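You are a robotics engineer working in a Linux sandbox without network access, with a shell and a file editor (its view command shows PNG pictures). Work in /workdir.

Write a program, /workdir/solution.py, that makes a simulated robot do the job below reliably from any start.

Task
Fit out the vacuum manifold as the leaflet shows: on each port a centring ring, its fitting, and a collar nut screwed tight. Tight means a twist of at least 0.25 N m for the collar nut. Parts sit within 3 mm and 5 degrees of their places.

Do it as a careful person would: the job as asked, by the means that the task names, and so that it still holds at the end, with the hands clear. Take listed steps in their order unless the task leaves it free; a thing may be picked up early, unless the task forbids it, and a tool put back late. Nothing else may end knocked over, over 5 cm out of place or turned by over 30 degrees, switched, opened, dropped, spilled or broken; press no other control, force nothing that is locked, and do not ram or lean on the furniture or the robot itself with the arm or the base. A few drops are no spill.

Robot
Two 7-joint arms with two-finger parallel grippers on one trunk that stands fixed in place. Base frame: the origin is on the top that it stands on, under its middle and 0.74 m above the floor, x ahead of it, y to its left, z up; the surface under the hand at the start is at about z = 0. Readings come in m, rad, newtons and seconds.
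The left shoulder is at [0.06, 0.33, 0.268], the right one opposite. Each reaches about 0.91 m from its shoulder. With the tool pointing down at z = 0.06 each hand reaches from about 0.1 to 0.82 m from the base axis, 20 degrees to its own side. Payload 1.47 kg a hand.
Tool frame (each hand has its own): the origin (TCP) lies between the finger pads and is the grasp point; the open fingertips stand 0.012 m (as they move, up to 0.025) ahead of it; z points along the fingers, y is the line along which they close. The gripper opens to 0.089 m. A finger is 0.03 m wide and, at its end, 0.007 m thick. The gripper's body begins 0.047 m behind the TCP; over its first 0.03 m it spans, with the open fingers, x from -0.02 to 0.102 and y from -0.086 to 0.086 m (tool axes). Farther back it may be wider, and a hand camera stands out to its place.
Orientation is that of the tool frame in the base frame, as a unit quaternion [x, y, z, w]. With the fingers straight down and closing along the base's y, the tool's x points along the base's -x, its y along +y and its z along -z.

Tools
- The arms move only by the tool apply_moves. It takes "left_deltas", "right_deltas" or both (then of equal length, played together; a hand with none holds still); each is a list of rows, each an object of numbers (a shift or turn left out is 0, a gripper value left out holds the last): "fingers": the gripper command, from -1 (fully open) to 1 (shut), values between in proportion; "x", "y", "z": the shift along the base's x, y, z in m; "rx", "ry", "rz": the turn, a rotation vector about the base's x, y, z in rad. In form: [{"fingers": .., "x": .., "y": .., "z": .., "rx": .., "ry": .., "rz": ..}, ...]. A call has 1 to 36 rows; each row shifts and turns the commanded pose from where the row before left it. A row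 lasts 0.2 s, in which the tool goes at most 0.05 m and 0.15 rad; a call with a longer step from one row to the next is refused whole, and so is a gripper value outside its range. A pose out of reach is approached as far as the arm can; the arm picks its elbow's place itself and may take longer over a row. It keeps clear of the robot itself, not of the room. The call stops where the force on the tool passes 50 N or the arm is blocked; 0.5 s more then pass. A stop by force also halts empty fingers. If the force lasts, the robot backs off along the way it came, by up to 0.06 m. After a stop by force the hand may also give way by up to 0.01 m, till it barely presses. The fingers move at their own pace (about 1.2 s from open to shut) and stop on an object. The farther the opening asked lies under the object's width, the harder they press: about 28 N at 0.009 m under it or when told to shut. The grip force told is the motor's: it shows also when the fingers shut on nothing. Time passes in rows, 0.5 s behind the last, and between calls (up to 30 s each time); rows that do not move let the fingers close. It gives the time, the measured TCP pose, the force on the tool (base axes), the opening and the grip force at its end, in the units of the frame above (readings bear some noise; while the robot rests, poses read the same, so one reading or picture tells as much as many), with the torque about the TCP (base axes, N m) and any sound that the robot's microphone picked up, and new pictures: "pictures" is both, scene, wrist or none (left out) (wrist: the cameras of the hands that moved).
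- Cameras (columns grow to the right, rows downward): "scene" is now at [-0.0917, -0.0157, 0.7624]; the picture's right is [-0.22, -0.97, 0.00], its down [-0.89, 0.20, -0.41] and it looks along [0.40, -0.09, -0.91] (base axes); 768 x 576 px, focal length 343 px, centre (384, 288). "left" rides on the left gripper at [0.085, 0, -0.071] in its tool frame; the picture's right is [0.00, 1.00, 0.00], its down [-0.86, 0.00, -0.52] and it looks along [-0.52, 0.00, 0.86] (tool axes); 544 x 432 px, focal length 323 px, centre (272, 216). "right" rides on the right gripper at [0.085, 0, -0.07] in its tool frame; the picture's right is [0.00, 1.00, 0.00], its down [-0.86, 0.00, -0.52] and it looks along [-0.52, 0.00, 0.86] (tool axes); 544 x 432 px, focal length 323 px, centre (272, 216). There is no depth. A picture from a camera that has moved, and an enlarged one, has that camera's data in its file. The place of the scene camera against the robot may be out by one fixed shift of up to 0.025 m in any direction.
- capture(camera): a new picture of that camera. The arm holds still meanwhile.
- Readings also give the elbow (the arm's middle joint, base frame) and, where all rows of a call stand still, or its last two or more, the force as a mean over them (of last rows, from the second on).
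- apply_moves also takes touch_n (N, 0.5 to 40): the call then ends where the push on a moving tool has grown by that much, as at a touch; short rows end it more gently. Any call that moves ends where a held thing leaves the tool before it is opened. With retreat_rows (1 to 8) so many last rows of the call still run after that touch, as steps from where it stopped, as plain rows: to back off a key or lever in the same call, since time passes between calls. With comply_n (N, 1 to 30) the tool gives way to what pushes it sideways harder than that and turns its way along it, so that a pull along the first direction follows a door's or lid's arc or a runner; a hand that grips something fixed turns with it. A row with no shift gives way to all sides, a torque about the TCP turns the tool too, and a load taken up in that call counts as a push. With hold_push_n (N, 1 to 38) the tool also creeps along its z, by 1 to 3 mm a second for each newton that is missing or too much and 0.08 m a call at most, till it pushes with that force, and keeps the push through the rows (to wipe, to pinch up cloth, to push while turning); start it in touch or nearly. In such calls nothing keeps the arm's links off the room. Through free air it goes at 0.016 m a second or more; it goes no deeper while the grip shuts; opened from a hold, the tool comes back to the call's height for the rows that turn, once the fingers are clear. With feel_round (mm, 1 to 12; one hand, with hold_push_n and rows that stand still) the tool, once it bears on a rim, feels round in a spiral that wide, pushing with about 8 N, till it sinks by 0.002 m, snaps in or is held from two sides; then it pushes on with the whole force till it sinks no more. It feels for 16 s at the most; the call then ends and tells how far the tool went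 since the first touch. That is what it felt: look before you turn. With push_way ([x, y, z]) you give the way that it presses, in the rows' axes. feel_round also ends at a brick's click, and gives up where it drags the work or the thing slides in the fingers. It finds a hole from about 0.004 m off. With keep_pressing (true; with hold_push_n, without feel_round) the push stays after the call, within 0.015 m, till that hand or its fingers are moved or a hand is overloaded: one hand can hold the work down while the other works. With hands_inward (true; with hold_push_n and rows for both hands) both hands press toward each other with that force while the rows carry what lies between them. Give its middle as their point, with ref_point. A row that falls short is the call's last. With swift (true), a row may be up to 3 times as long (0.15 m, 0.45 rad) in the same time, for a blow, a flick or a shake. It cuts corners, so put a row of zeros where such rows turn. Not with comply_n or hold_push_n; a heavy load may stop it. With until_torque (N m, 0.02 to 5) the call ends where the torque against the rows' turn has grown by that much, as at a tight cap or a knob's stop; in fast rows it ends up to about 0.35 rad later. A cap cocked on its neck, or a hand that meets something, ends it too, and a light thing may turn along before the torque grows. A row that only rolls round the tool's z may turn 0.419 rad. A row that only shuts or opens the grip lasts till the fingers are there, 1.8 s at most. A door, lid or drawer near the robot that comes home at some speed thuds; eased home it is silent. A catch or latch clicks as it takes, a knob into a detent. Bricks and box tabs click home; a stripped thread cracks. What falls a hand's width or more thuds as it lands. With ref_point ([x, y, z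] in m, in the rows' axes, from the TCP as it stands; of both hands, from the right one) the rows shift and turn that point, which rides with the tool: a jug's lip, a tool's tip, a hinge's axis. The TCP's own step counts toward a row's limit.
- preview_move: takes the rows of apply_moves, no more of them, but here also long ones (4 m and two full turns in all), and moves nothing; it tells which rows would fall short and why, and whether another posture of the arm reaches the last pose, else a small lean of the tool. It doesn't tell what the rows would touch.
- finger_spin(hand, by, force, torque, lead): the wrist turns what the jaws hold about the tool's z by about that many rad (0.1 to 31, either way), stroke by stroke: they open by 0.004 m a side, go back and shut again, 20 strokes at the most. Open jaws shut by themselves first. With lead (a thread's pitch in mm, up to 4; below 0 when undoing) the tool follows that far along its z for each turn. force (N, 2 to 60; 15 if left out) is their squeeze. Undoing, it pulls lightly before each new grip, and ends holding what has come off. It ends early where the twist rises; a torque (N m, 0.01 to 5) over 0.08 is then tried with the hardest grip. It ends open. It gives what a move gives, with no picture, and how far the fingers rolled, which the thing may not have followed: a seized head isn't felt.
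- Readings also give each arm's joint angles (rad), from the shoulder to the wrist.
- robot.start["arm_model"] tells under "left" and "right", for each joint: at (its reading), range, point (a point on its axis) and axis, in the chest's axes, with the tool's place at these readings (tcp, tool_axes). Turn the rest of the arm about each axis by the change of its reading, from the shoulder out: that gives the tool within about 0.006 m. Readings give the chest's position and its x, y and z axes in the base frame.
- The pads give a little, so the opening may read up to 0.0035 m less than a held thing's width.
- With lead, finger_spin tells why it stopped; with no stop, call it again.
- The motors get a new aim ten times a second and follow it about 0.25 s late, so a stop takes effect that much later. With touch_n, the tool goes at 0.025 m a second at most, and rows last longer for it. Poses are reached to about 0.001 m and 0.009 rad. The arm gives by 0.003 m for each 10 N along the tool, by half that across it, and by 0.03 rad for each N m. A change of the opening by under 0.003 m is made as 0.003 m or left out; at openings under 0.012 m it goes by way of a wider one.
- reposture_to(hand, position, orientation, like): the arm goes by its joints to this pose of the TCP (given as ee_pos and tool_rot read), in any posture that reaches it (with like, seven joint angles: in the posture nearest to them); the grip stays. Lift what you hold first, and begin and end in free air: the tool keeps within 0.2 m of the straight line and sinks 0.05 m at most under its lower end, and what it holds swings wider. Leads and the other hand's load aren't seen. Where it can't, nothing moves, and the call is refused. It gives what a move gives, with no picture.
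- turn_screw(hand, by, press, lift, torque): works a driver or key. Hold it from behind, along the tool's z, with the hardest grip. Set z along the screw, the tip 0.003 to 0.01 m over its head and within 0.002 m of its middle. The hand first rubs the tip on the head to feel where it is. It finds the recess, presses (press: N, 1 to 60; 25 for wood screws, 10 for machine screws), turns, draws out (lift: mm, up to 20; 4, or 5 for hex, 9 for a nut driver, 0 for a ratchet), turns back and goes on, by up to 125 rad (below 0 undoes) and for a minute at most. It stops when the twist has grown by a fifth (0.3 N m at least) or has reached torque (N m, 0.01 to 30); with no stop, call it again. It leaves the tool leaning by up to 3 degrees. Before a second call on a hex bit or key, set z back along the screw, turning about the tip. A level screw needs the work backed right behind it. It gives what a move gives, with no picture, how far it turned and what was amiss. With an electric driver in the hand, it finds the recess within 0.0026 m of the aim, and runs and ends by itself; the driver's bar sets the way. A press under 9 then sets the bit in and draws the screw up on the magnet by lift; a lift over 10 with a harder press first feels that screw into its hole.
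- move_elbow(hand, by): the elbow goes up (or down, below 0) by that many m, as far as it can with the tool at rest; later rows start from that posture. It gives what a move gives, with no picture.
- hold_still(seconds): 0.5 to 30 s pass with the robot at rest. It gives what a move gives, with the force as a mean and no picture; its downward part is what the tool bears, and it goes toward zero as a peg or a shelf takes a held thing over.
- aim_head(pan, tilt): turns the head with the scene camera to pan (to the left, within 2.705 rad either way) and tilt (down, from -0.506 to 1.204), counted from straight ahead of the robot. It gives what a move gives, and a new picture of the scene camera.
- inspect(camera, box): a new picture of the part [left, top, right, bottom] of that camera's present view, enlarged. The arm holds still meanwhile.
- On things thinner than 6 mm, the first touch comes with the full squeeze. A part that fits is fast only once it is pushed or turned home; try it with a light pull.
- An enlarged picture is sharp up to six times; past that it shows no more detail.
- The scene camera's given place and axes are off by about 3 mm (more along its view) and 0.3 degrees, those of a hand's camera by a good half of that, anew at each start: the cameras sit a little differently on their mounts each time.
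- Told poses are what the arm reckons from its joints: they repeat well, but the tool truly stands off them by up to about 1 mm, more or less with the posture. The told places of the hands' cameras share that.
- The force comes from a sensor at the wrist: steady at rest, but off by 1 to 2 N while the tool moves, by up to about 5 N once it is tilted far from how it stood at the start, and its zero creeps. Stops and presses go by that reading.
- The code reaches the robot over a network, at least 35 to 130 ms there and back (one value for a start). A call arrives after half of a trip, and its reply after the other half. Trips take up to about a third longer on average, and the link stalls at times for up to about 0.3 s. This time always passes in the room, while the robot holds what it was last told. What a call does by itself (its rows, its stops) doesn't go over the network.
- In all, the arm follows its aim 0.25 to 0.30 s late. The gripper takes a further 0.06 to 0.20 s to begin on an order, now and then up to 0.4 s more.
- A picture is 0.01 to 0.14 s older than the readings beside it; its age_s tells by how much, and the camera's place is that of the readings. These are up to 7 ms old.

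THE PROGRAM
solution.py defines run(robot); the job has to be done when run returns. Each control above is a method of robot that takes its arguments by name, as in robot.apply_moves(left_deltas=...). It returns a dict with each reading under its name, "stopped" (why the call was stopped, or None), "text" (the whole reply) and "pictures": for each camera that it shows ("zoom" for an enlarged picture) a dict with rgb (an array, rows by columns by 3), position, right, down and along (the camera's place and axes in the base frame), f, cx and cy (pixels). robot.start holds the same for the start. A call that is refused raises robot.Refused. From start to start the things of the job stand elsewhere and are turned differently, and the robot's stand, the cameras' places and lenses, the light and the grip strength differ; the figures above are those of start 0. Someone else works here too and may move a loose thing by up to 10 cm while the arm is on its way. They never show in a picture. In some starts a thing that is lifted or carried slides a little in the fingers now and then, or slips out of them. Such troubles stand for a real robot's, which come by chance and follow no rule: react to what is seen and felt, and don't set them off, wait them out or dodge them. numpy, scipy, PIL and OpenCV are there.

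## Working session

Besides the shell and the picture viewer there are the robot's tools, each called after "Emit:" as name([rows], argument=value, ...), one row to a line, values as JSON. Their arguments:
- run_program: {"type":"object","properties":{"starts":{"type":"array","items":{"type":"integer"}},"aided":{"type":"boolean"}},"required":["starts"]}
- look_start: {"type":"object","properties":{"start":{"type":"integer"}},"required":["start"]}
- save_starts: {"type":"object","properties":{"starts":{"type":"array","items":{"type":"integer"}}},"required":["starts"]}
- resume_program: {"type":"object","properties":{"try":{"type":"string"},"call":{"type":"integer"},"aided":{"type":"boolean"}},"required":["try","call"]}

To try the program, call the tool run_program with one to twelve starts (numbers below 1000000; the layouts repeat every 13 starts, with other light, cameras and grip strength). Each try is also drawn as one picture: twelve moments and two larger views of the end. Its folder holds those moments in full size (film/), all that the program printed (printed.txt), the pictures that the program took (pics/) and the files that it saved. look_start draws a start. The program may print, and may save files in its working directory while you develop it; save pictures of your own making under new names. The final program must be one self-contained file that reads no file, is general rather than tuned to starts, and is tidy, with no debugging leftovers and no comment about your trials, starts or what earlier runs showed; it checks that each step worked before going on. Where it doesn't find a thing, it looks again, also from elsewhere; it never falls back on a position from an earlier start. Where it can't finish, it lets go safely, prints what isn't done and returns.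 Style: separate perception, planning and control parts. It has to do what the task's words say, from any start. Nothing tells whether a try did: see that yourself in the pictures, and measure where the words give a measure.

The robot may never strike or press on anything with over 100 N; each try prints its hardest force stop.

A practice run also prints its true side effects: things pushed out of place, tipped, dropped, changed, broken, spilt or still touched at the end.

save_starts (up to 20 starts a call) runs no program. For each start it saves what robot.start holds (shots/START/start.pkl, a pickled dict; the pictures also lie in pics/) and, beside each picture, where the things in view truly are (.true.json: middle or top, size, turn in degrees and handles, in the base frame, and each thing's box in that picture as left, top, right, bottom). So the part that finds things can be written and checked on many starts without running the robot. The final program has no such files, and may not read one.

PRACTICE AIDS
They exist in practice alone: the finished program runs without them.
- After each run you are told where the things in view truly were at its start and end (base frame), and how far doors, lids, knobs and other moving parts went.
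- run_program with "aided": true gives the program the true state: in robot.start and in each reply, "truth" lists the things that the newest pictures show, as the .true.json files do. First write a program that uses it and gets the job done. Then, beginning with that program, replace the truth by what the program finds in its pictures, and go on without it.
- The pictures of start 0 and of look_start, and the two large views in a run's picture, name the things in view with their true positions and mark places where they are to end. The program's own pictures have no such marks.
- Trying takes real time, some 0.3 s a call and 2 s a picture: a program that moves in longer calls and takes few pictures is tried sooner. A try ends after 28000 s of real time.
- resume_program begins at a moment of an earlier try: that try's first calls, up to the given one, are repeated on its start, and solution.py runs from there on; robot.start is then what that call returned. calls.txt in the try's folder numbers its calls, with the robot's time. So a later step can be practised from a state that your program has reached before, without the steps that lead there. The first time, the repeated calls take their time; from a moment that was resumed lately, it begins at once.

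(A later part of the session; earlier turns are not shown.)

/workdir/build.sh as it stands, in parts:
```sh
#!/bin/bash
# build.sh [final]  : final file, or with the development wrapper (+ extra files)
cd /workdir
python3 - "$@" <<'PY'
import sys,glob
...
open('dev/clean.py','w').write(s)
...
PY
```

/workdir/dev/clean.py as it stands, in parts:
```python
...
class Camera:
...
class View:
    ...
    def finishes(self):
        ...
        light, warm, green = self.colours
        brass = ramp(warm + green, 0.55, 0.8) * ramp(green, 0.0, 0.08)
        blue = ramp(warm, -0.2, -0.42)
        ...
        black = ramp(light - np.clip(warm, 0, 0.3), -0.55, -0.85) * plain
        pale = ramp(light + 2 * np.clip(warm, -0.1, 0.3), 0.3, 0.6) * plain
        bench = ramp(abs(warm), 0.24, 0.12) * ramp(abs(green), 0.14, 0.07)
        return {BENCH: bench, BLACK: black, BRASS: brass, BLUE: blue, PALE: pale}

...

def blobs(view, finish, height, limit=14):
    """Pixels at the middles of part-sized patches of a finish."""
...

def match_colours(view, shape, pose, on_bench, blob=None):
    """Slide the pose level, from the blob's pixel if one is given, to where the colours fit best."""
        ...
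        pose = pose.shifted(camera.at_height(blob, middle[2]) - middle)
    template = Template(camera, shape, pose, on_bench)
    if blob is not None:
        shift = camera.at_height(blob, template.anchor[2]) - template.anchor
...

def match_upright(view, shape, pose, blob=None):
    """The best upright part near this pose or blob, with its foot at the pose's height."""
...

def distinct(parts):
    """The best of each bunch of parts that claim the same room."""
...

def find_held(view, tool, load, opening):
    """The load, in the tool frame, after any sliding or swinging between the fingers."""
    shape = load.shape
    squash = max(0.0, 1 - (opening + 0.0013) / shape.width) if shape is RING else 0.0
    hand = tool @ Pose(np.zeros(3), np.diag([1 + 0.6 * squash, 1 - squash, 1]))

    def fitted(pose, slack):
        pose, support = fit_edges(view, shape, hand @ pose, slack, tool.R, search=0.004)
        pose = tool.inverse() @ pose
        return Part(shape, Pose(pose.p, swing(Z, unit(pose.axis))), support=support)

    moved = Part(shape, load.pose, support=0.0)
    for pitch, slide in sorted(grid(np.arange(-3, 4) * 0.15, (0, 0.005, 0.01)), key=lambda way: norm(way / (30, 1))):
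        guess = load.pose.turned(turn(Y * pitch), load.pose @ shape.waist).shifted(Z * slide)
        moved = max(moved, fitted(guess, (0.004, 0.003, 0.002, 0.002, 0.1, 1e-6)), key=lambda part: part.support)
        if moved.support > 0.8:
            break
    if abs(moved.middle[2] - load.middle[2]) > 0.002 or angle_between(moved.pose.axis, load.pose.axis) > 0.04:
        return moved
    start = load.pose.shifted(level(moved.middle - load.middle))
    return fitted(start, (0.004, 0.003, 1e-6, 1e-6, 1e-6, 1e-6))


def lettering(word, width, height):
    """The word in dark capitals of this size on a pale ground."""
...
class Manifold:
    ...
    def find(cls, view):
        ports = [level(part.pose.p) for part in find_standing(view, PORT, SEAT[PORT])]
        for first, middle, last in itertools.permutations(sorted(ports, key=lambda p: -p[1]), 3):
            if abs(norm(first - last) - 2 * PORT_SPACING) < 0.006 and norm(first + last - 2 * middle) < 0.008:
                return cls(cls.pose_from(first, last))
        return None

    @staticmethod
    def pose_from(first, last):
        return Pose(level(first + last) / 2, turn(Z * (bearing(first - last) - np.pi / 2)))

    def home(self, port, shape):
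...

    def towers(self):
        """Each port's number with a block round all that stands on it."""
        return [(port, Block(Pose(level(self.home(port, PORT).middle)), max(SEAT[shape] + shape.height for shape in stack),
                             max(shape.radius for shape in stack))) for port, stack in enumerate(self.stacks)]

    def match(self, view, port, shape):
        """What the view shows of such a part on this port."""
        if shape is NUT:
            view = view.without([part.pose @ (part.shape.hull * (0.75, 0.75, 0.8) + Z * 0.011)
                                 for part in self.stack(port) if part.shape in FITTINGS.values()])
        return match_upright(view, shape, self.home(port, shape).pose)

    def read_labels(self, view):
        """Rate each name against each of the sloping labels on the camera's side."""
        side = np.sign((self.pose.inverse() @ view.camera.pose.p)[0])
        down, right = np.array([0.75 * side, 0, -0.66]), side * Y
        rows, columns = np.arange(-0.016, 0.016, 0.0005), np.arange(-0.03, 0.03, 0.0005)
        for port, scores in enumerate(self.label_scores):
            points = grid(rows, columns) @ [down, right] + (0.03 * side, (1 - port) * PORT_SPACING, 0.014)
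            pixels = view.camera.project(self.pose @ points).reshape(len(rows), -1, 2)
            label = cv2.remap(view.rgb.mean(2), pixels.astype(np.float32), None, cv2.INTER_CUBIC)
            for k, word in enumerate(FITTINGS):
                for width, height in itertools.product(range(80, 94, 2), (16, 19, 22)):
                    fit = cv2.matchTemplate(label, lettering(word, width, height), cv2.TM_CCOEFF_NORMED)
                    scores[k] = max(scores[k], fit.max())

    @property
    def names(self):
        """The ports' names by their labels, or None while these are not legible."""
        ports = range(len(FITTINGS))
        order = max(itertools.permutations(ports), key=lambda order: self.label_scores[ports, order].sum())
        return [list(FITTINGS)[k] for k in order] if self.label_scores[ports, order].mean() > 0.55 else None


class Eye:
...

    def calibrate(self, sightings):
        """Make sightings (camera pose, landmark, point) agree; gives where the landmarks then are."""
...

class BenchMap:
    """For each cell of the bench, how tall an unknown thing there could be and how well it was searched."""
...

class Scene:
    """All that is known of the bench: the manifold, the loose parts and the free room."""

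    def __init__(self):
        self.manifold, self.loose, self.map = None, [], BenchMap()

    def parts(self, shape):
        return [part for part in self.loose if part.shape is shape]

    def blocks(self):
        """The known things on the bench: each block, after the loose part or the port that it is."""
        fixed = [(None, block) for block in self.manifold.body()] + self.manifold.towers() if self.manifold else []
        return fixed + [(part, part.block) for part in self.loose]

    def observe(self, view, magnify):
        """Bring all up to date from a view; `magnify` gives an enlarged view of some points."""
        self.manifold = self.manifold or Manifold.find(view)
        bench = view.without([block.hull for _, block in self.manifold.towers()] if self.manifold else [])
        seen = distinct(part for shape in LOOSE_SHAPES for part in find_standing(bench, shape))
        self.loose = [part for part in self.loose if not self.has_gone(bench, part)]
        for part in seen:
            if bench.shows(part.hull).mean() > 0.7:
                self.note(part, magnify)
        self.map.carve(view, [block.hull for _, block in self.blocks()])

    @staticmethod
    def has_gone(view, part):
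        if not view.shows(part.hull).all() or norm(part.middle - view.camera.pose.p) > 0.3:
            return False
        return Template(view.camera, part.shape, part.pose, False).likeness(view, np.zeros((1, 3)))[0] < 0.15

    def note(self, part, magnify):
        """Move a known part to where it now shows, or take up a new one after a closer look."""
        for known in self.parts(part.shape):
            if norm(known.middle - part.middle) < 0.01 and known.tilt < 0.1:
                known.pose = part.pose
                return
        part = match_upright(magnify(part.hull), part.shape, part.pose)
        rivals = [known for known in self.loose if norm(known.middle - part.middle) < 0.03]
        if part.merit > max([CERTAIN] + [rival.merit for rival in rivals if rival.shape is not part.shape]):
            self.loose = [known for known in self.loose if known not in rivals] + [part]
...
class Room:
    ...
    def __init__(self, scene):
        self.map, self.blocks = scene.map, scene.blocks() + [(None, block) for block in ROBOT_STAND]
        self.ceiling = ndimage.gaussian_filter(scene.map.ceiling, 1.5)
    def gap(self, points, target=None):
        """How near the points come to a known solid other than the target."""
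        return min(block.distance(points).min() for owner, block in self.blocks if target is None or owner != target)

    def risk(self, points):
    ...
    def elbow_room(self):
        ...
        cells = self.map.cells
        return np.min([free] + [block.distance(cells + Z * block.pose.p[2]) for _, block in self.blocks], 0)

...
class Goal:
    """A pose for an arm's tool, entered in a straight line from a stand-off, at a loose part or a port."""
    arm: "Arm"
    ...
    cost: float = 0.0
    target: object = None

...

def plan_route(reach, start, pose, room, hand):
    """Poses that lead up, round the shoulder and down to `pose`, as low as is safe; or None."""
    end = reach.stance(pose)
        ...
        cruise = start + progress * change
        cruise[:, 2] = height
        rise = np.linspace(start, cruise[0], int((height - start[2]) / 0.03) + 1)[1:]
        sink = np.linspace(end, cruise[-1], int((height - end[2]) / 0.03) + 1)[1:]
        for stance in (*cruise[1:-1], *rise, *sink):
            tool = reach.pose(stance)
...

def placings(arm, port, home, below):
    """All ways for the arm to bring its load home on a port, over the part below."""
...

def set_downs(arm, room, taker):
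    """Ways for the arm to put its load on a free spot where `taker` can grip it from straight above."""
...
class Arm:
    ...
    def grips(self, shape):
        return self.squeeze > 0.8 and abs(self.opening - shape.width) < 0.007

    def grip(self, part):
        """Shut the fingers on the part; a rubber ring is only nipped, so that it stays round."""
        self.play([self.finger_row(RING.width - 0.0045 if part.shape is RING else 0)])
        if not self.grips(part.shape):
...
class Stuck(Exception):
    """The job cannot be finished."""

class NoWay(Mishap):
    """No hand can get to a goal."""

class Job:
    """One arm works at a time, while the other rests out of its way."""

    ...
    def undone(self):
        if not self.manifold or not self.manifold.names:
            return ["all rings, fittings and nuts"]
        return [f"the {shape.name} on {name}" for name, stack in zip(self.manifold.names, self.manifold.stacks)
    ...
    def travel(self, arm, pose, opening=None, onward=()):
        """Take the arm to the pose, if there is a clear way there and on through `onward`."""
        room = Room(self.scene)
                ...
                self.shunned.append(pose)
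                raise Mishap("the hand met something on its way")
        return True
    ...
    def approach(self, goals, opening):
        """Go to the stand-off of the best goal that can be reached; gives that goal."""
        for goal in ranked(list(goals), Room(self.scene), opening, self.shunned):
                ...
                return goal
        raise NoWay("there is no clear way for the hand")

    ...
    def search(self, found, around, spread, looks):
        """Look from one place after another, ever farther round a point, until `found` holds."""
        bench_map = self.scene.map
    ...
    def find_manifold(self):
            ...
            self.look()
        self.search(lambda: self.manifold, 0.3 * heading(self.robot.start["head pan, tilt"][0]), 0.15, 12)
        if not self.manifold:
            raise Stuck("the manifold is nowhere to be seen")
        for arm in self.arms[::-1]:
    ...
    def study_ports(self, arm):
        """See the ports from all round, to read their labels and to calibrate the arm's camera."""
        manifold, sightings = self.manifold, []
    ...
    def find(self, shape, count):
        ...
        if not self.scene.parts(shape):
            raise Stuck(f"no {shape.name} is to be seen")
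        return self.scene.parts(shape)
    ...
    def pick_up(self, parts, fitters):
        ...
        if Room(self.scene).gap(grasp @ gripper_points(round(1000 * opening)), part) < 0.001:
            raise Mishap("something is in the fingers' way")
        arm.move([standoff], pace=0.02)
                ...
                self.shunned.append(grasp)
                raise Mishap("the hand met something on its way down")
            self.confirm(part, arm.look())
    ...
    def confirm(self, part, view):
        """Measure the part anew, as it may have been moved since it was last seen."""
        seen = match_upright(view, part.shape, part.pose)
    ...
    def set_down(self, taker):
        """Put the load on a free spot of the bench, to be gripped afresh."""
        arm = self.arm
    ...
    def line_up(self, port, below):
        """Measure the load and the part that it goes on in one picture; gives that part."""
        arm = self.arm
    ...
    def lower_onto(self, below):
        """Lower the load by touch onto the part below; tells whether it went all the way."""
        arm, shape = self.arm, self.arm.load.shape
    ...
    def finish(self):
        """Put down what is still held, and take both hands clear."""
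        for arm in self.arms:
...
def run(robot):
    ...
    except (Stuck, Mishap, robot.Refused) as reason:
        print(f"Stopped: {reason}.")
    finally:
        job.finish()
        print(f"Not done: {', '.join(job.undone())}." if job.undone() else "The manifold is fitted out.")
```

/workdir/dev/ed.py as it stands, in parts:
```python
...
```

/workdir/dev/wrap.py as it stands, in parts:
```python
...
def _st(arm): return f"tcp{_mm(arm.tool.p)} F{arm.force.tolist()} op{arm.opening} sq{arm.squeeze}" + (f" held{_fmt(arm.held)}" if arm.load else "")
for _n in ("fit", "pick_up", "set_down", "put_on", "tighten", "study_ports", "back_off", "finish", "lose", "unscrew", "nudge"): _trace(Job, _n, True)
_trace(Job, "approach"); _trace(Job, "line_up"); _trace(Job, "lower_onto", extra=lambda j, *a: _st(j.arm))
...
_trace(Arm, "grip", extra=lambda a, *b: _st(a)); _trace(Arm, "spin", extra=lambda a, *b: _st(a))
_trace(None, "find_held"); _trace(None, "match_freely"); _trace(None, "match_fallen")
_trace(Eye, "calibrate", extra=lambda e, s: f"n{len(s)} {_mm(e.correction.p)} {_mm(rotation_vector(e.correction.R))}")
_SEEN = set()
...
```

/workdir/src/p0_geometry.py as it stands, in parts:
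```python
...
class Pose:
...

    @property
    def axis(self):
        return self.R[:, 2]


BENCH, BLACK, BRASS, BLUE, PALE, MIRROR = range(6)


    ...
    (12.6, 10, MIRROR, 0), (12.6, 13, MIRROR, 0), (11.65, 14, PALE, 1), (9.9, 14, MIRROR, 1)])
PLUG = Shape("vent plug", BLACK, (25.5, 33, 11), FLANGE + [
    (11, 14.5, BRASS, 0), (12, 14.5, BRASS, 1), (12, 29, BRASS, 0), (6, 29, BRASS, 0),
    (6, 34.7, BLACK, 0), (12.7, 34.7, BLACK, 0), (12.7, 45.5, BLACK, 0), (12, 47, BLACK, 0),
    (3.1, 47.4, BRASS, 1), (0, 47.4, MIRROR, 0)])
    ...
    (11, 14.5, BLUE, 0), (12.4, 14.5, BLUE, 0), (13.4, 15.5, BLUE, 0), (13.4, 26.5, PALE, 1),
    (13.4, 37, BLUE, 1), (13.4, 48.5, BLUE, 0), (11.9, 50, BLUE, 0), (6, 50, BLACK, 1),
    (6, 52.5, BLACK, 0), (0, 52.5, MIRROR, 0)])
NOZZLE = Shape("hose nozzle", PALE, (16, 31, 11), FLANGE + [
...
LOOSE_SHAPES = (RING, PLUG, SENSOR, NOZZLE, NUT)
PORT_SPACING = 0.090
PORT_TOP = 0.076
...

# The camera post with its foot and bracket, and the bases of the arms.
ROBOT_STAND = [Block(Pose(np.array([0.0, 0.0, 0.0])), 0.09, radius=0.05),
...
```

```bash
cd /workdir && cp -r src /tmp/src_v1 && cat > /tmp/e.py <<'EOF'
exec(open('/workdir/dev/ed.py').read())
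# ---------------- geometry
G.rep("BENCH, BLACK, BRASS, BLUE, PALE, MIRROR = range(6)","BENCH, BLACK, DARK, BRASS, BLUE, PALE, MIRROR = range(7)")
G.rep('PLUG = Shape("vent plug", BLACK,','PLUG = Shape("vent plug", DARK,')
G.rep("(6, 34.7, BLACK, 0), (12.7, 34.7, BLACK, 0), (12.7, 45.5, BLACK, 0), (12, 47, BLACK, 0),","(6, 34.7, DARK, 0), (12.7, 34.7, DARK, 0), (12.7, 45.5, DARK, 0), (12, 47, DARK, 0),")
G.rep('''(11.9, 50, BLUE, 0), (6, 50, BLACK, 1),
    (6, 52.5, BLACK, 0), (0, 52.5, MIRROR, 0)])''','''(11.9, 50, BLUE, 0), (6, 50, DARK, 1),
    (6, 52.5, DARK, 0), (0, 52.5, MIRROR, 0)])''')
G.between("# The camera post with its foot and bracket",None,'''# The camera post with its foot and bracket, and the bases and shoulders of the arms.
ROBOT_STAND = [Block(Pose(np.array([0.0, 0.0, 0.0])), 0.09, radius=0.05),
               Block(Pose(np.array([-0.01, 0.0, 0.09])), 0.017, half_sides=(0.09, 0.026)),
               Block(Pose(np.array([-0.008, 0.0, 0.1])), 0.7, half_sides=(0.023, 0.015)),
               *(Block(Pose(np.array([0.06, y, z])), 0.3, radius)
                 for y in (0.33, -0.33) for z, radius in ((0.0, 0.063), (0.2, 0.12)))]
''')
# ---------------- perception
P.rep('''        brass = ramp(warm + green, 0.55, 0.8) * ramp(green, 0.0, 0.08)''','''        brass = ramp(warm, 0.42, 0.62) * ramp(green, 0.01, 0.08)''')
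P.rep('''        pale = ramp(light + 2''','''        dark = np.maximum(black, ramp(light, 0.0, -0.2) * ramp(warm, 0.14, 0.24) * plain)
        pale = ramp(light + 2''')
P.rep("{BENCH: bench, BLACK: black, BRASS","{BENCH: bench, BLACK: black, DARK: dark, BRASS")
P.between("def blobs(view","def blobs(view"[:0] or None, P.s[P.s.index("def blobs(view"):]) if False else None
P.rep('''def blobs(view, finish''','''def leaning(angle, count):
    """So many directions all round that lean by this angle from straight up."""
    return np.sin(angle) * heading(np.arange(count) * 2 * np.pi / count) + np.cos(angle) * Z


@lru_cache
def fallen_poses(shape):
    """The ways in which a part can come to rest on the bench, apart from upright."""
    lying = min(np.arange(np.pi / 2, 1.9, 0.02), key=lambda angle: (resting(shape, leaning(angle, 1)[0]) @ shape.middle)[2])
    return [resting(shape, axis) for axis in (-Z, *leaning(lying, 12), *leaning(0.5, 6))]


def blobs(view, finish''')
P.between("def match_upright(","def distinct(",'''def match_resting(view, part):
    """The part fitted to the edges, with its lowest point kept as high as it is. Upright ones stay so."""
    if part.likeness < 0.45:
        return part
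    shape, standing = part.shape, abs(part.pose.axis[2]) > 0.9999
    pose, support = fit_edges(view, shape, part.pose, (0.01, 0.01, 0.001, *[0.005 if standing else 0.2] * 3))
    rest = resting(shape, (part.pose if standing else pose).axis).shifted(Z * part.hull[:, 2].min())
    middle = view.camera.at_height(view.camera.project(pose @ shape.middle), (rest @ shape.middle)[2])
    return Part(shape, rest.shifted(level(middle)), part.likeness, support)


def match_freely(view, part):
    """The part fitted to the edges, with its height and its tilt measured too."""
    if part.likeness < 0.45:
        return part
    pose, support = fit_edges(view, part.shape, part.pose, (0.01, 0.01, 0.005, 0.2, 0.2, 0.2))
    return Part(part.shape, pose, part.likeness, support)


def best_match(view, shape, poses, blob=None, refine=match_resting):
    """The best part that shows near one of these poses, or at the blob in such an attitude."""
    likeliest = sorted((match_colours(view, shape, pose, blob) for pose in poses), key=lambda part: -part.likeness)
    return max((refine(view, part) for part in likeliest[:6]), key=lambda part: part.merit)


PLAUSIBLE, CERTAIN = 1.0, 1.25  # merits of a part in a whole picture and in an enlarged one


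def find_parts(view, shape, poses):
    """All that looks like a part of this shape, in the attitude and at the height of one of the poses."""
    matches = [best_match(view, shape, poses, blob) for blob in blobs(view, shape.cue, (poses[0] @ shape.middle)[2])]
    return distinct(part for part in matches if part.merit > PLAUSIBLE)


''')
P.rep("def match_colours(view, shape, pose, on_bench, blob=None):","def match_colours(view, shape, pose, blob=None):")
P.rep("    template = Template(camera, shape, pose, on_bench)\n","    template = Template(camera, shape, pose, on_bench=np.min(pose @ shape.hull @ Z) < 0.001)\n")
P.between("def find_held(","def lettering(",'''def find_held(view, tool, load, opening):
    """The load, in the tool frame, after any sliding or swinging between the fingers."""
    shape = load.shape
    roundness, squash = (opening / RING.width, 0.02) if shape is RING else (1, FIXED)
    hand = tool @ Pose(np.zeros(3), np.diag([1, roundness, 1]))

    def fitted(pose, slack):
        pose, support = fit_edges(view, shape, hand @ pose, slack, tool.R, 0.004, squash)
        pose = tool.inverse() @ pose
        return Part(shape, Pose(pose.p, swing(Z, unit(pose.axis))), support=support)

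    moved = Part(shape, load.pose, support=0.0)
    for pitch, slide in sorted(grid(np.arange(-3, 4) * 0.15, (0, 0.005, 0.01)), key=lambda way: norm(way / (30, 1))):
        guess = load.pose.turned(turn(Y * pitch), load.pose @ shape.waist).shifted(Z * slide)
        moved = max(moved, fitted(guess, (0.004, 0.003, 0.002, 0.002, 0.1, FIXED)), key=lambda part: part.support)
        if moved.support > 0.8:
            break
    if abs(moved.middle[2] - load.middle[2]) > 0.0018 or angle_between(moved.pose.axis, load.pose.axis) > 0.035:
        return moved
    start = load.pose.shifted(level(moved.middle - load.middle))
    return fitted(start, (0.004, 0.003, FIXED, FIXED, FIXED, FIXED))


''')
P.rep("find_standing(view, PORT, SEAT[PORT])]","find_parts(view, PORT, [Pose(Z * SEAT[PORT])])]")
P.rep('''                return cls(cls.pose_from(first, last))
        return None

    @staticmethod
    def pose_from(first, last):
        return Pose(level(first + last) / 2, turn(Z * (bearing(first - last) - np.pi / 2)))
''','''                return cls(Pose((first + last) / 2, turn(Z * (bearing(first - last) - np.pi / 2))))
        return None

    def layers(self, port):
        """All that belongs on this port, from the bottom up."""
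        return [PORT, RING, FITTINGS[self.names[port]], NUT]

    def missing(self):
        """The ports and shapes of the parts that are not yet home, in the leaflet's order."""
        return [(port, self.layers(port)[layer]) for layer in (1, 2, 3)
                for port, stack in enumerate(self.stacks) if layer >= len(stack)]
''')
P.between("    def towers(self):","    def read_labels(",'''    def towers(self):
        """For each port a block round all that stands on it."""
        return [Block(Pose(level(self.home(port, PORT).middle)), max(SEAT[shape] + shape.height for shape in stack),
                      max(shape.radius for shape in stack)) for port, stack in enumerate(self.stacks)]

    def port_under(self, part):
        """The port on which the part lies, if any."""
        for port in range(len(self.stacks)):
            if part.middle[2] > PORT_TOP and norm(level(part.middle - self.home(port, PORT).middle)) < 0.025:
                return port
        return None

    def past_fitting(self, view, port):
        """The view without the body of this port's fitting, which hides some of its nut."""
        fitting = self.home(port, self.layers(port)[2])
        return view.without([fitting.pose @ (fitting.shape.hull * (0.75, 0.75, 0.8) + Z * 0.011)])

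    def match(self, view, port, shape):
        """What the view shows of such a part, upright on this port."""
        return best_match(view, shape, [self.home(port, shape).pose])

    def uppermost(self, view, port):
        """The part that lies on top on this port, however it lies."""
        matches = []
        for shape in self.layers(port)[:len(self.stacks[port]) + 1]:
            home = self.home(port, shape)
            perched = [home.pose.turned(swing(Z, axis), home.middle).shifted(Z * 0.005) for axis in (Z, *leaning(0.2, 6))]
            for poses in ([home.pose], perched):
                matches.append(best_match(self.past_fitting(view, port) if shape is NUT else view, shape, poses,
                                          refine=match_freely))
        return max(matches, key=lambda part: part.merit - 0.5 * part.tilt)

''')
P.between("    def calibrate(self, sightings):","class BenchMap:",'''    def calibrate(self, sightings, frame):
        """Fit the mount to sightings, each a camera pose, a landmark and where that seemed to be.

        The landmarks are given in a level frame that is roughly known; gives it as it then is.
        """
        told = [pose @ self.correction.inverse() for pose, _, _ in sightings]
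        sights = [pose.inverse() @ seen for pose, _, seen in sightings]
        marks = np.array([mark for _, mark, _ in sightings])

        def mount_and_frame(x):
            slip = x[:6] * self.MOUNT_SLACK
            return Pose(slip[:3], turn(slip[3:])), frame @ Pose(level(x[6:]) / 1000, turn(Z * x[6:] / 100))

        def misfit(x):
            correction, placed = mount_and_frame(x)
            eyes = np.array([pose @ correction.p for pose in told])
            rays = np.array([pose @ correction @ sight for pose, sight in zip(told, sights)]) - eyes
            points = eyes + rays * ((marks - eyes) / rays[:, 2:])[:, 2:]
            return np.r_[(points - placed @ marks)[:, :2].ravel() / 0.0004, x[:6]]

        self.correction, placed = mount_and_frame(least_squares(misfit, np.zeros(9), loss="soft_l1", f_scale=2).x)
        self.calibrated = True
        return placed


''')
P.between("class Scene:",None,'''class Scene:
    """All that is known of the bench: the manifold, the loose parts and the free room.

    `astray` holds, for each shape of which a part went missing, where that was last known to be.
    """

    def __init__(self):
        self.manifold, self.loose, self.map, self.astray = None, [], BenchMap(), {}

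    def parts(self, shape):
        return [part for part in self.loose if part.shape is shape]

    def blocks(self):
        """The known things on the bench."""
        fixed = self.manifold.body() + self.manifold.towers() if self.manifold else []
        return fixed + [part.block for part in self.loose]

    def forget(self, part):
        self.loose = [known for known in self.loose if known is not part]

    def lose(self, part):
        """Note that the part may now lie anywhere, and any way up."""
        self.forget(part)
        self.map.unsearched[:] = 1
        self.astray[part.shape] = part.middle

    def attitudes(self, shape):
        return [resting(shape, Z)] + (fallen_poses(shape) if shape in self.astray else [])

    def observe(self, view, magnify):
        """Bring all up to date from a view; `magnify` gives an enlarged view of some points."""
        self.manifold = self.manifold or Manifold.find(view)
        bench = view.without([block.hull for block in self.manifold.towers()] if self.manifold else [])
        seen = distinct(part for shape in LOOSE_SHAPES for part in find_parts(bench, shape, self.attitudes(shape)))
        self.loose = [part for part in self.loose if not self.has_gone(bench, part)]
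        for part in seen:
            if bench.shows(part.hull).mean() > 0.7:
                self.note(part, magnify)
        self.map.carve(view, [block.hull for block in self.blocks()])

    @staticmethod
    def has_gone(view, part):
        if not view.shows(part.hull).all() or norm(part.middle - view.camera.pose.p) > 0.3:
            return False
        return Template(view.camera, part.shape, part.pose, False).likeness(view, np.zeros((1, 3)))[0] < 0.15

    def note(self, part, magnify):
        """Move a known part to where it now shows, or take up a new one after a closer look."""
        for known in self.parts(part.shape):
            if norm(known.middle - part.middle) < 0.01 and angle_between(known.pose.axis, part.pose.axis) < 0.3:
                known.pose = known.pose.shifted(level(part.middle - known.middle))
                return
        view = magnify(part.hull)
        blob = view.camera.project(Template(view.camera, part.shape, part.pose, False).anchor)
        upright = best_match(view, part.shape, [resting(part.shape, Z)], blob)
        part = best_match(view, part.shape, [part.pose, *self.attitudes(part.shape)], blob)
        if part.tilt < 0.1:
            part = upright
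        rivals = [known for known in self.loose if norm(known.middle - part.middle) < 0.03]
        if part.merit > max([CERTAIN] + [rival.merit for rival in rivals if rival.shape is not part.shape]):
            self.loose = [known for known in self.loose if known not in rivals] + [part]
''')
# ---------------- planning
N.rep('''        self.map, self.blocks = scene.map, scene.blocks() + [(None, block) for block in ROBOT_STAND]''','''        self.map, self.blocks = scene.map, scene.blocks() + ROBOT_STAND''')
N.rep('''        """How near the points come to a known solid other than the target."""
        return min(block.distance(points).min() for owner, block in self.blocks if target is None or owner != target)
''','''        """How near the points come to a known solid other than the target part and its port."""
        def spared(block):
            return target and block.radius and norm(level(block.middle - target.middle)) < 0.015

        return min(block.distance(points).min() for block in self.blocks if not spared(block))
''')
G.rep('''    @property
    def hull(self):
        spokes = heading((np''','''    @property
    def middle(self):
        return self.pose @ (Z * self.height / 2)

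    @property
    def hull(self):
        spokes = heading((np''')
N.rep("for _, block in self.blocks], 0)","for block in self.blocks], 0)")
N.rep('''entered in a straight line from a stand-off, at a loose part or a port."""''','''entered in a straight line from a stand-off, to work on a target."""''')
N.rep("    target: object = None","    target: Part = None")
N.rep('''def plan_route(reach, start, pose, room, hand):
    """Poses that lead up, round the shoulder and down to `pose`, as low as is safe; or None."""''','''def plan_route(reach, start, pose, room, hand, slanted):
    """Poses that lead up, round the shoulder and down to `pose`, as low as is safe; or None.

    The hand rises and sinks on the spot, or, on a slanted route, while it goes.
    """''')
N.rep('''        cruise[:, 2] = height
        rise = np.linspace(start, cruise[0], int((height - start[2]) / 0.03) + 1)[1:]
        sink = np.linspace(end, cruise[-1], int((height - end[2]) / 0.03) + 1)[1:]
''','''        cruise[:, 2] = np.interp(shares, (0, 0.5, 0.6, 1), (start[2], height, height, end[2])) if slanted else height
        rise = np.linspace(start, cruise[0], int((cruise[0, 2] - start[2]) / 0.03) + 1)[1:]
        sink = np.linspace(end, cruise[-1], int((cruise[-1, 2] - end[2]) / 0.03) + 1)[1:]
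''')
N.between("def placings(","def set_downs(",'''def placings(arm, load, home, below):
    """All ways for the arm to bring a load home on a port, over the part below."""
    rise = below.hull[:, 2].max() + HOVER - home.pose.p[2]
    poses = [holding(load, yaw, home.pose.p) for yaw in YAWS]
    return [Goal(arm, pose, pose.shifted(Z * rise), target=home) for pose in poses]


''')
# ---------------- control
C.rep("self.play([self.finger_row(RING.width - 0.0045 if","self.play([self.finger_row(RING.width - 0.005 if")
C.rep("return self.squeeze > 0.8 and","return self.squeeze > 0.6 and")
EOF
python3 /tmp/e.py && cat > src/p4_job.py <<'EOF'
# ======================================================================================
# The job: rings, fittings and nuts, in the leaflet's order
# ======================================================================================

TIGHT = 0.45  # N m, with a margin over the 0.25 that is asked for
MOST_STEPS = 120


class Stuck(Exception):
    """The job cannot be finished."""


class NoWay(Mishap):
    """No hand can get to a goal."""


class Job:
    """One arm works at a time, while the other rests out of its way."""

    def __init__(self, robot):
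        self.robot, self.scene = robot, Scene()
        self.arms = [Arm(robot, side) for side in ("left", "right")]
        self.arm = None
        self.resting = set()
        self.shunned = []  # tool poses that were of no use for the part at hand
        self.unchecked = set()  # ports on which something may have changed
        self.tightened = set()

    @property
    def manifold(self):
        return self.scene.manifold

    @property
    def fitters(self):
        """The arms that can work on the manifold."""
        return [arm for arm in self.arms if arm.eye.calibrated]

    def undone(self):
        if not self.manifold or not self.manifold.names:
            return ["all rings, fittings and nuts"]
        return [f"the {shape.name} on {self.manifold.names[port]}" for port, shape in self.manifold.missing()]

    def work(self):
        for self.arm in self.arms:
            self.look()
        for _ in range(MOST_STEPS):
            try:
                self.step()
            except (Mishap, self.robot.Refused) as mishap:
                print(f"Trying again: {mishap}.")
                self.back_off()
            if not self.undone():
                return
        raise Stuck("too many steps went wrong")

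    def step(self):
        """Do the one thing that comes next, as things now stand."""
        if not self.manifold:
            self.find_manifold()
        elif not self.manifold.names or not self.fitters:
            self.study_manifold()
        elif self.arm.load:
            self.deliver(*self.manifold.missing()[0])
        elif self.unchecked:
            self.check(min(self.unchecked))
        elif strays := [part for part in self.scene.loose if self.manifold.port_under(part) is not None]:
            self.clear_up(strays[0])
        else:
            self.fetch(self.manifold.missing()[0][1])

    # ---- getting about

    def travel(self, arm, pose, opening=None, onward=()):
        """Take the arm to the pose, if there is a clear way there and on through `onward`."""
        room = Room(self.scene)
        hand = gripper_points(round(1000 * max(arm.opening, opening or 0)))
        if arm.load:
            hand = np.concatenate([hand, arm.load.hull])
        arm.raise_elbow()
        routes = (plan_route(arm.reach, arm.stance, pose, room, hand, slanted) for slanted in (False, True))
        route = next((route for route in routes if route and arm.can_follow([*route, *onward])), None)
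        if not route:
            return False
        self.resting.discard(arm)
        for blind, leg in itertools.groupby(route, lambda tool: room.risk(tool @ hand) > 0.02):
            if arm.move(list(leg), opening=opening, **{"touch_n": 8} if blind else {}):
                self.shunned.append(pose)
                raise Mishap("the hand met something on its way")
        return True

    def rest(self, arm):
        if arm not in self.resting and self.travel(arm, arm.reach.resting_place(arm.stance[5])):
            self.resting.add(arm)

    def approach(self, goals, opening):
        """Go to the stand-off of the best goal that can be reached; gives that goal."""
        for goal in ranked(list(goals), Room(self.scene), opening, self.shunned):
            for other in self.arms:
                if other is not goal.arm:
                    self.rest(other)
            self.arm = goal.arm
            if self.travel(goal.arm, goal.standoff, None if goal.arm.load else opening, [goal.pose]):
                return goal
        raise NoWay("there is no clear way for the hand")

    def back_off(self):
        """After a mishap, lift the hand clear and put down its load, if that is still held."""
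        arm = self.arm
        with suppress(Mishap, self.robot.Refused):
            self.check_load()
            if arm.tool.p[2] < 0.2:
                arm.move([arm.tool.shifted(-0.05 * arm.tool.axis)], touch_n=15)
            self.look()
            if arm.load:
                self.set_down(arm)
        self.check_load()

    # ---- looking

    def look(self):
        view = self.arm.look().without([self.arm.held.hull] if self.arm.load else [])
        self.scene.observe(view, self.arm.magnify)
        return view

    def search(self, found, around, spread, looks):
        """Look from one place after another, ever farther round a point, until `found` holds."""
        bench_map = self.scene.map
        for look in range(looks):
            if found():
                return
            chance = bench_map.unsearched * np.exp(-(norm(bench_map.cells - level(around)) / (spread + 0.02 * look)) ** 2)
            goals = [goal for arm in self.arms for goal in vantages(arm, bench_map, chance, 0.2 * (arm is not self.arm))]
            self.shunned.append(self.approach(goals, FULL_OPENING).pose)
            self.look()

    def find_manifold(self):
        self.search(lambda: self.manifold, 0.3 * heading(self.robot.start["head pan, tilt"][0]), 0.15, 12)
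        if not self.manifold:
            raise Stuck("the manifold is nowhere to be seen")

    def study_manifold(self):
        arms = [arm for arm in self.arms if all(arm.reach.serves(self.manifold.home(port, PORT)) for port in PORTS)]
        if not arms:
            raise Stuck("the manifold is out of reach")
        for arm in arms[::-1]:
            self.study_ports(arm)

    def study_ports(self, arm):
        """See the ports from all round, to read their labels and to calibrate the arm's camera."""
        manifold, sightings = self.manifold, []
        for height, roll in ((0.2, 2.1), (0.27, 0.7), (0.17, -0.7), (0.23, -2.1)):
            with suppress(NoWay):
                self.shunned.append(self.approach(overlooks(arm, manifold.pose.p, height, roll), FULL_OPENING).pose)
                view = self.look()
                manifold.read_labels(view)
                for port in PORTS:
                    seen = manifold.match(view, port, PORT)
                    if seen.merit > PLAUSIBLE and view.shows(seen.hull).all():
                        mark = manifold.pose.inverse() @ manifold.home(port, PORT).middle
                        sightings.append((view.camera.pose, mark, seen.middle))
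        if len(sightings) > 2 * len(PORTS):
            manifold.pose = arm.eye.calibrate(sightings, manifold.pose)

    def find(self, shape):
        """The loose parts of this shape, after a search for as many as should be about."""
        scene, count = self.scene, sum(wanted is shape for _, wanted in self.manifold.missing())

        def all_found():
            return len(scene.parts(shape)) >= count

        if shape not in scene.astray:
            self.search(all_found, self.manifold.pose.p, 0.3, 10)
            if not scene.parts(shape):
                scene.lose(self.manifold.home(1, shape))
        if shape in scene.astray:
            self.search(all_found, scene.astray[shape], 0.1, 16)
        if not scene.parts(shape):
            raise Stuck(f"no {shape.name} is to be seen")
        if all_found():
            scene.astray.pop(shape, None)
        return scene.parts(shape)

    def confirm(self, part, view):
        """Measure the part anew, as it may have been moved since it was last seen."""
        seen = best_match(view, part.shape, [part.pose])
        if seen.merit < PLAUSIBLE:
            self.lose(part)
            raise Mishap(f"the {part.shape.name} is no longer where it was")
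        part.pose = seen.pose

    def lose(self, part):
        """Have the part looked for, also on the ports if it was up near them."""
        self.scene.lose(part)
        if part.middle[2] > PORT_TOP and norm(level(part.middle - self.manifold.pose.p)) < 0.25:
            self.unchecked |= set(PORTS) - self.tightened

    def check_load(self):
        """Give up the load as lost if it can be neither felt nor seen between the fingers."""
        arm = self.arm
        if arm.load and not arm.still_holds() and find_held(arm.look(), arm.tool, arm.load, arm.opening).support < 0.7:
            self.lose(arm.held)
            arm.load = None

    def check(self, port):
        """See what lies on top on the port, and whether it is home."""
        arm, manifold = self.arm if self.arm in self.fitters else self.fitters[0], self.manifold
        layers = manifold.layers(port)
        homes = [manifold.home(port, shape) for shape in layers[:len(manifold.stacks[port]) + 1]]
        for roll in (None, arm.stance[5], -1.5, 0.0, 1.5):
            if roll is not None:
                self.approach(overlooks(arm, homes[0].middle, 0.21, roll), FULL_OPENING)
            elif norm(level(arm.tool.p - homes[0].middle)) > 0.02 or arm.tool.p[2] < homes[-1].middle[2] + 0.06:
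                continue
            seen = manifold.uppermost(arm.magnify(np.concatenate([home.hull for home in homes])), port)
            if seen.merit > CERTAIN:
                break
        else:
            raise Stuck(f"what lies on {manifold.names[port]} cannot be made out")
        layer = layers.index(seen.shape)
        for gone in manifold.stack(port)[layer + 1:]:
            self.scene.lose(gone)
        self.scene.loose = [part for part in self.scene.loose if manifold.port_under(part) != port]
        seated = norm(seen.middle - homes[layer].middle) < 0.004 and seen.tilt < 0.04
        if seated and (seen.shape is not NUT or port in self.tightened):
            manifold.stacks[port] = layers[:layer + 1]
            self.shunned = []
        else:
            manifold.stacks[port] = layers[:layer]
            self.scene.loose.append(seen)
        self.unchecked.discard(port)

    # ---- handling

    def fetch(self, shape):
        """Pick up a part of this shape, or else the one that stands in the fingers' way."""
        parts = self.find(shape)
        try:
            self.pick_up(parts)
        except NoWay:
            gaps = {other: min(norm(other.middle - part.middle) for part in parts)
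                    for other in self.scene.loose if other not in parts}
            if min(gaps.values(), default=1) > 0.08:
                raise Stuck(f"no hand can get at the {shape.name}") from None
            self.pick_up([min(gaps, key=gaps.get)])

    def pick_up(self, parts):
        """Pick up the handiest of these like parts, with an arm that can fit it if that can be done."""
        shape, planned = parts[0].shape, {part: part.middle for part in parts}
        opening = shape.width + JAW_PLAY
        goal = self.approach((goal for arm in self.arms for part in parts for goal in grasps(
            part, arm, (arm not in self.fitters) + 0.15 * (arm is not self.arm) + 0.2 * norm(part.middle - arm.tool.p))), opening)
        arm, part = goal.arm, goal.target
        self.confirm(part, self.look())
        grasp, standoff = (pose.shifted(part.middle - planned[part]) for pose in (goal.pose, goal.standoff))
        if Room(self.scene).gap(grasp @ gripper_points(round(1000 * opening)), part) < 0.001:
            raise Mishap("something is in the fingers' way")
        arm.move([standoff], pace=0.02)
        try:
            if arm.move([grasp], touch_n=5):
                self.shunned.append(grasp)
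                raise Mishap("the hand met something on its way down")
            self.confirm(part, arm.look())
            if not arm.grip(part):
                self.shunned.append(grasp)
                arm.release(opening)
                raise Mishap(f"the fingers did not get hold of the {shape.name}")
            self.scene.forget(part)
        finally:
            arm.move([standoff], pace=0.02)

    def deliver(self, port, shape):
        """Put the load on the port if it is wanted there and well held, or else down on the bench."""
        arm = self.arm
        if arm not in self.fitters:
            self.set_down(self.fitters[0])
        elif arm.load.shape is not shape or angle_between(arm.load.pose.axis, -Z) > 0.15:
            self.set_down(arm)
        else:
            self.put_on(port)

    def set_down(self, taker):
        """Put the load on a free spot of the bench, to be gripped afresh."""
        arm = self.arm
        opening = arm.load.shape.width + JAW_PLAY
        goal = self.approach(set_downs(arm, Room(self.scene), taker), opening)
        if not arm.move([goal.pose.shifted(Z * 0.006)], touch_n=4):
            arm.move([goal.pose.shifted(-Z * 0.001)], pace=0.0015, touch_n=3)
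        self.lose(arm.held)
        arm.release(opening)
        arm.move([goal.standoff], pace=0.02)
        self.look()

    def put_on(self, port):
        arm, shape = self.arm, self.arm.load.shape
        home, below = self.manifold.home(port, shape), self.manifold.stack(port)[-1]
        hover = self.approach(placings(arm, arm.load, home, below), shape.width + JAW_PLAY).standoff
        for _ in range(3):
            if self.lower_onto(self.line_up(port, below)):
                self.unchecked.add(port)
                arm.release(shape.width + JAW_PLAY)
            arm.rise_to(hover.p[2])
            if not arm.load:
                return
            arm.move([hover], pace=0.02)
        self.unchecked.add(port)
        raise Mishap(f"the {shape.name} would not go down on its seat")

    def line_up(self, port, below):
        """Measure the load and the part that it goes on in one picture; gives that part."""
        arm = self.arm
        view = arm.magnify(np.concatenate([arm.held.hull, below.hull]))
        load = find_held(view, arm.tool, arm.load, arm.opening)
        if load.support < 0.4 or not arm.grips(load.shape):
            raise Mishap(f"the {load.shape.name} is not properly between the fingers")
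        arm.load = load
        if angle_between(load.pose.axis, -Z) > 0.2:
            raise Mishap(f"the {load.shape.name} has swung round between the fingers")
        seen = self.manifold.match(view.without([arm.held.hull]), port, below.shape)
        if seen.merit < PLAUSIBLE:
            self.unchecked.add(port)
            raise Mishap(f"the {below.shape.name} does not show where it belongs")
        return seen

    def lower_onto(self, below):
        """Lower the load by touch onto the part below; tells whether it went all the way."""
        arm, shape = self.arm, self.arm.load.shape
        seat = SEAT[shape] + (THREAD_LENGTH if shape is NUT else 0)
        attitude = swing(arm.held.pose.axis, Z) @ arm.tool.R

        def with_foot_at(height):
            return Pose(level(below.middle) + Z * height - attitude @ arm.load.pose.p, attitude)

        arm.settle(with_foot_at(below.hull[:, 2].max() + 0.004))
        if shape is NUT and arm.move([with_foot_at(seat + 0.007)], touch_n=3):
            return False
        for _ in range(2):
            arm.move([with_foot_at(seat - 0.001)], pace=0.001, touch_n=3)
            if arm.held.pose.p[2] < seat + 0.0025:
                return True
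        return False

    def clear_up(self, part):
        """Deal with a part that lies on a port and is not home: screw it down or take it off again."""
        port = self.manifold.port_under(part)
        offset = part.middle - self.manifold.home(port, part.shape).middle
        if port in self.tightened:
            self.turn_nut(port, part, -1)
        elif part.shape is NUT and norm(level(offset)) < 0.004 and offset[2] < THREAD_LENGTH + 0.005 and part.tilt < 0.06:
            self.turn_nut(port, part, 1)
        else:
            self.pick_up([part])

    def turn_nut(self, port, nut, sense):
        """Screw the nut on this port down until it is tight, or, with sense -1, off its thread."""
        arm = self.arm if self.arm in self.fitters else self.fitters[0]
        gripped = Part(NUT, Pose(Z * (fingertip(NUT.width) - NUT.overlap) + NUT.waist, DOWN))
        home = self.manifold.home(port, NUT)
        home.pose = home.pose.shifted(Z * np.clip((nut.middle - home.middle)[2], 0, THREAD_LENGTH))
        goal = self.approach(placings(arm, gripped, home, self.manifold.stack(port)[-1]), NUT.width + JAW_PLAY)
        self.unchecked.add(port)
        try:
            if arm.move([goal.pose], touch_n=5):
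                raise Mishap("the hand met something on its way down")
            arm.settle(goal.pose)
            self.tightened.discard(port)
            if sense < 0:
                arm.spin(-25.0, 2 * TIGHT)
                arm.release(NUT.width + JAW_PLAY)
            elif any(arm.spin(25.0, TIGHT) for _ in range(3)):
                self.tightened.add(port)
        finally:
            arm.rise_to(goal.standoff.p[2])

    def finish(self):
        """Put down what is still held, and take both hands clear."""
        for arm in sorted(self.arms, key=lambda arm: arm is not self.arm):
            with suppress(Mishap, self.robot.Refused):
                if arm.load:
                    self.set_down(arm)
                self.rest(arm)


def run(robot):
    job = Job(robot)
    try:
        job.work()
    except (Stuck, Mishap, robot.Refused) as reason:
        print(f"Stopped: {reason}.")
    finally:
        job.finish()
        print(f"Not done: {', '.join(job.undone())}." if job.undone() else "The manifold is fitted out.")
EOF
cat > /tmp/e.py <<'EOF'
exec(open('/workdir/dev/ed.py').read())
G.rep('''PORT_SPACING = 0.090''','''PORTS = range(len(FITTINGS))
PORT_SPACING = 0.090''')
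P.rep("        for port in range(len(self.stacks)):\n","        for port in PORTS:\n")
P.rep('''        ports = range(len(FITTINGS))
        order = max(itertools.permutations(ports), key=lambda order: self.label_scores[ports, order].sum())
        return [list(FITTINGS)[k] for k in order] if self.label_scores[ports, order].mean() > 0.55 else None''','''        order = max(itertools.permutations(PORTS), key=lambda order: self.label_scores[PORTS, order].sum())
        return [list(FITTINGS)[k] for k in order] if self.label_scores[PORTS, order].mean() > 0.55 else None''')
C.rep('''    @staticmethod
    def finger_row(''','''    def rise_to(self, height):
        self.move([self.aim.shifted(Z * (height - self.aim.p[2]))], pace=0.02)

    @staticmethod
    def finger_row(''')
C.rep('''    def grip(self, part):''','''    def still_holds(self):
        self.read(self.robot.hold_still(seconds=0.5))
        return self.grips(self.load.shape)

    def grip(self, part):''')
EOF
python3 /tmp/e.py
python3 - <<'EOF'
s=open('/workdir/dev/wrap.py').read()
s=s.replace('("fit", "pick_up", "set_down", "put_on", "tighten", "study_ports", "back_off", "finish", "lose", "unscrew", "nudge")','("pick_up", "set_down", "put_on", "turn_nut", "study_ports", "back_off", "finish", "lose")')
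s=s.replace('_trace(None, "match_freely"); _trace(None, "match_fallen")','_trace(Manifold, "uppermost", extra=lambda m, v, p: f"home{_mm(m.home(p, PORT).middle[:2])}")')
s=s.replace('extra=lambda e, s: f"n','extra=lambda e, s, f: f"n')
open('/workdir/dev/wrap.py','w').write(s)
EOF
bash build.sh; cat dev/t1.py; cat dev/dry.py
```

```text
1685 lines
import sys,json,pickle,time
exec(open('src/p0_geometry.py').read()+open('src/p1_perception.py').read().replace('part.merit > 1.2','part.merit > 0.9').replace('support > 0.4','support > 0.2'))
def mkview(p,tool,op,bench=None):
    cam=Camera(Pose(np.array(p['position']),Rotation.from_matrix(np.c_[p['right'],p['down'],p['along']]).as_matrix()),p['f'],np.array([p['cx'],p['cy']])-.5,p['rgb'].shape[:2])
    b=bench_colour(p['rgb']) if bench is None else bench
    return View(p['rgb'],cam,b,cam.past_fingers(tool,op))
def crop(v,part,n=160,txt=''):
    u=v.camera.project(part.middle); r=v.camera.f*part.shape.extent*1.3/v.camera.depth(part.middle); k=2*r/n
    im=cv2.warpAffine((v.rgb*(0.6+0.4*v.open[...,None])).astype(np.uint8),np.array([[k,0,u[0]-r],[0,k,u[1]-r]]),(n,n),flags=cv2.WARP_INVERSE_MAP|cv2.INTER_CUBIC)
    im=(255*(im/255.)**.7).astype(np.uint8)
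    for q in (traced(v,part.shape,part.pose)[1]-u+r)/k:
        if 0<=q.min() and q.max()<n-1: im[int(round(q[1])),int(round(q[0]))]=(255,0,0)
    cv2.putText(im,txt+' %.2f %.2f'%(part.likeness,part.support),(1,10),0,0.35,(0,255,0)); return im
def tile(ims,cols,out):
    h=max(i.shape[0] for i in ims); w=max(i.shape[1] for i in ims); rows=-(-len(ims)//cols)
    M=np.zeros((rows*h,cols*w,3),np.uint8)
    for k,i in enumerate(ims): M[k//cols*h:k//cols*h+i.shape[0],k%cols*w:k%cols*w+i.shape[1]]=i
    cv2.imwrite(out,M[...,::-1])
if __name__=='__main__':
  good={};bad=[];t0=time.time();n=0;st={}
  for s in range(33):
    d=pickle.load(open(f'shots/{s}/start.pkl','rb'))
    for c in('left','right'):
        v=mkview(d['pictures'][c],Pose(np.array(d[c+'_ee_pos']),Rotation.from_quat(d[c+'_tool_rot']).as_matrix()),0.089)
        if v.bench is None: print('nobench',s,c); continue
        T=json.load(open(f'shots/{s}/pics/000_{c}.true.json'))['things']; n+=1
        for sh in (RING,PLUG,SENSOR,NOZZLE,NUT):
            F=find_standing(v,sh); tt=[np.array(t['centre']) for t in T if t['name']==sh.name]
            for f in F:
                e=min([norm(f.middle-t) for t in tt]+[1])
                if e<0.01: good.setdefault(sh.name,[]).append((f.merit,crop(v,f,txt=f'{s}{c[0]}'))); st.setdefault(sh.name,[]).append((f.likeness,f.support,f.merit,e*1000))
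                else: bad.append((f.merit,crop(v,f,txt=f'{s}{c[0]} '+sh.name[-4:])))
            for t in tt:
                if look_up(v.open,v.camera.project(sh.hull+level(t))).all() and not any(norm(f.middle-t)<0.01 for f in F): print('miss',s,c,sh.name,t)
  print((time.time()-t0)/n)
  for k,x in st.items(): print(k,len(x),np.percentile(x,[0,10,50,100],axis=0).round(2).T.tolist())
  ims=[]
  for k,x in good.items(): x.sort(key=lambda a:a[0]); x=x[:7]+x[-3:]; ims+=[a[1] for a in x]+[x[0][1]*0]*(10-len(x))
  bad.sort(key=lambda a:-a[0]); print(len(bad))
  tile(ims+[b[1] for b in bad[:10]],10,'view/a.png')
# planning smoke test on the true layouts, without the robot
import sys,json,pickle,time
sys.path.insert(0,'/workdir'); from solution import *; import solution as S
class R:
    class Refused(Exception): pass
for s in range(13):
    r=R(); r.start=pickle.load(open(f'shots/{s}/start.pkl','rb')); job=Job(r)
    T={(t['name'],tuple(t['centre'])) for c in('scene','left','right') for t in json.load(open(f'shots/{s}/pics/000_{c}.true.json'))['things']}
    job.scene.map.ceiling[:]=0; C=job.scene.map.cells
    for n,c in T:
        for sh in LOOSE_SHAPES:
            if sh.name==n: job.scene.loose.append(Part(sh,Pose(level(np.array(c)))))
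        if n=='leaflet': job.scene.map.ceiling[(abs(C[...,0]-c[0])<0.097)&(abs(C[...,1]-c[1])<0.21)]=0.28
    for p in job.scene.loose:
        t=time.time(); goals=[g for a in job.arms for g in grasps(p,a,0)]
        g=next(ranked(goals,Room(job.scene,p),p.shape.width+JAW_PLAY,[]),None); t1=time.time()
        route=g and plan_route(g.arm.reach,g.arm.stance,g.standoff,Room(job.scene),gripper_points(50))
        if not route or g.cost>0 or s==0: print(s,S._fmt(p),S._fmt(g),route and len(route),round(t1-t,2),round(time.time()-t1,2))
print(len(gripper_points(50)))
t=time.time(); v=vantages(job.arms[0],job.scene.map,job.scene.map.unsearched,0); print(time.time()-t)
```

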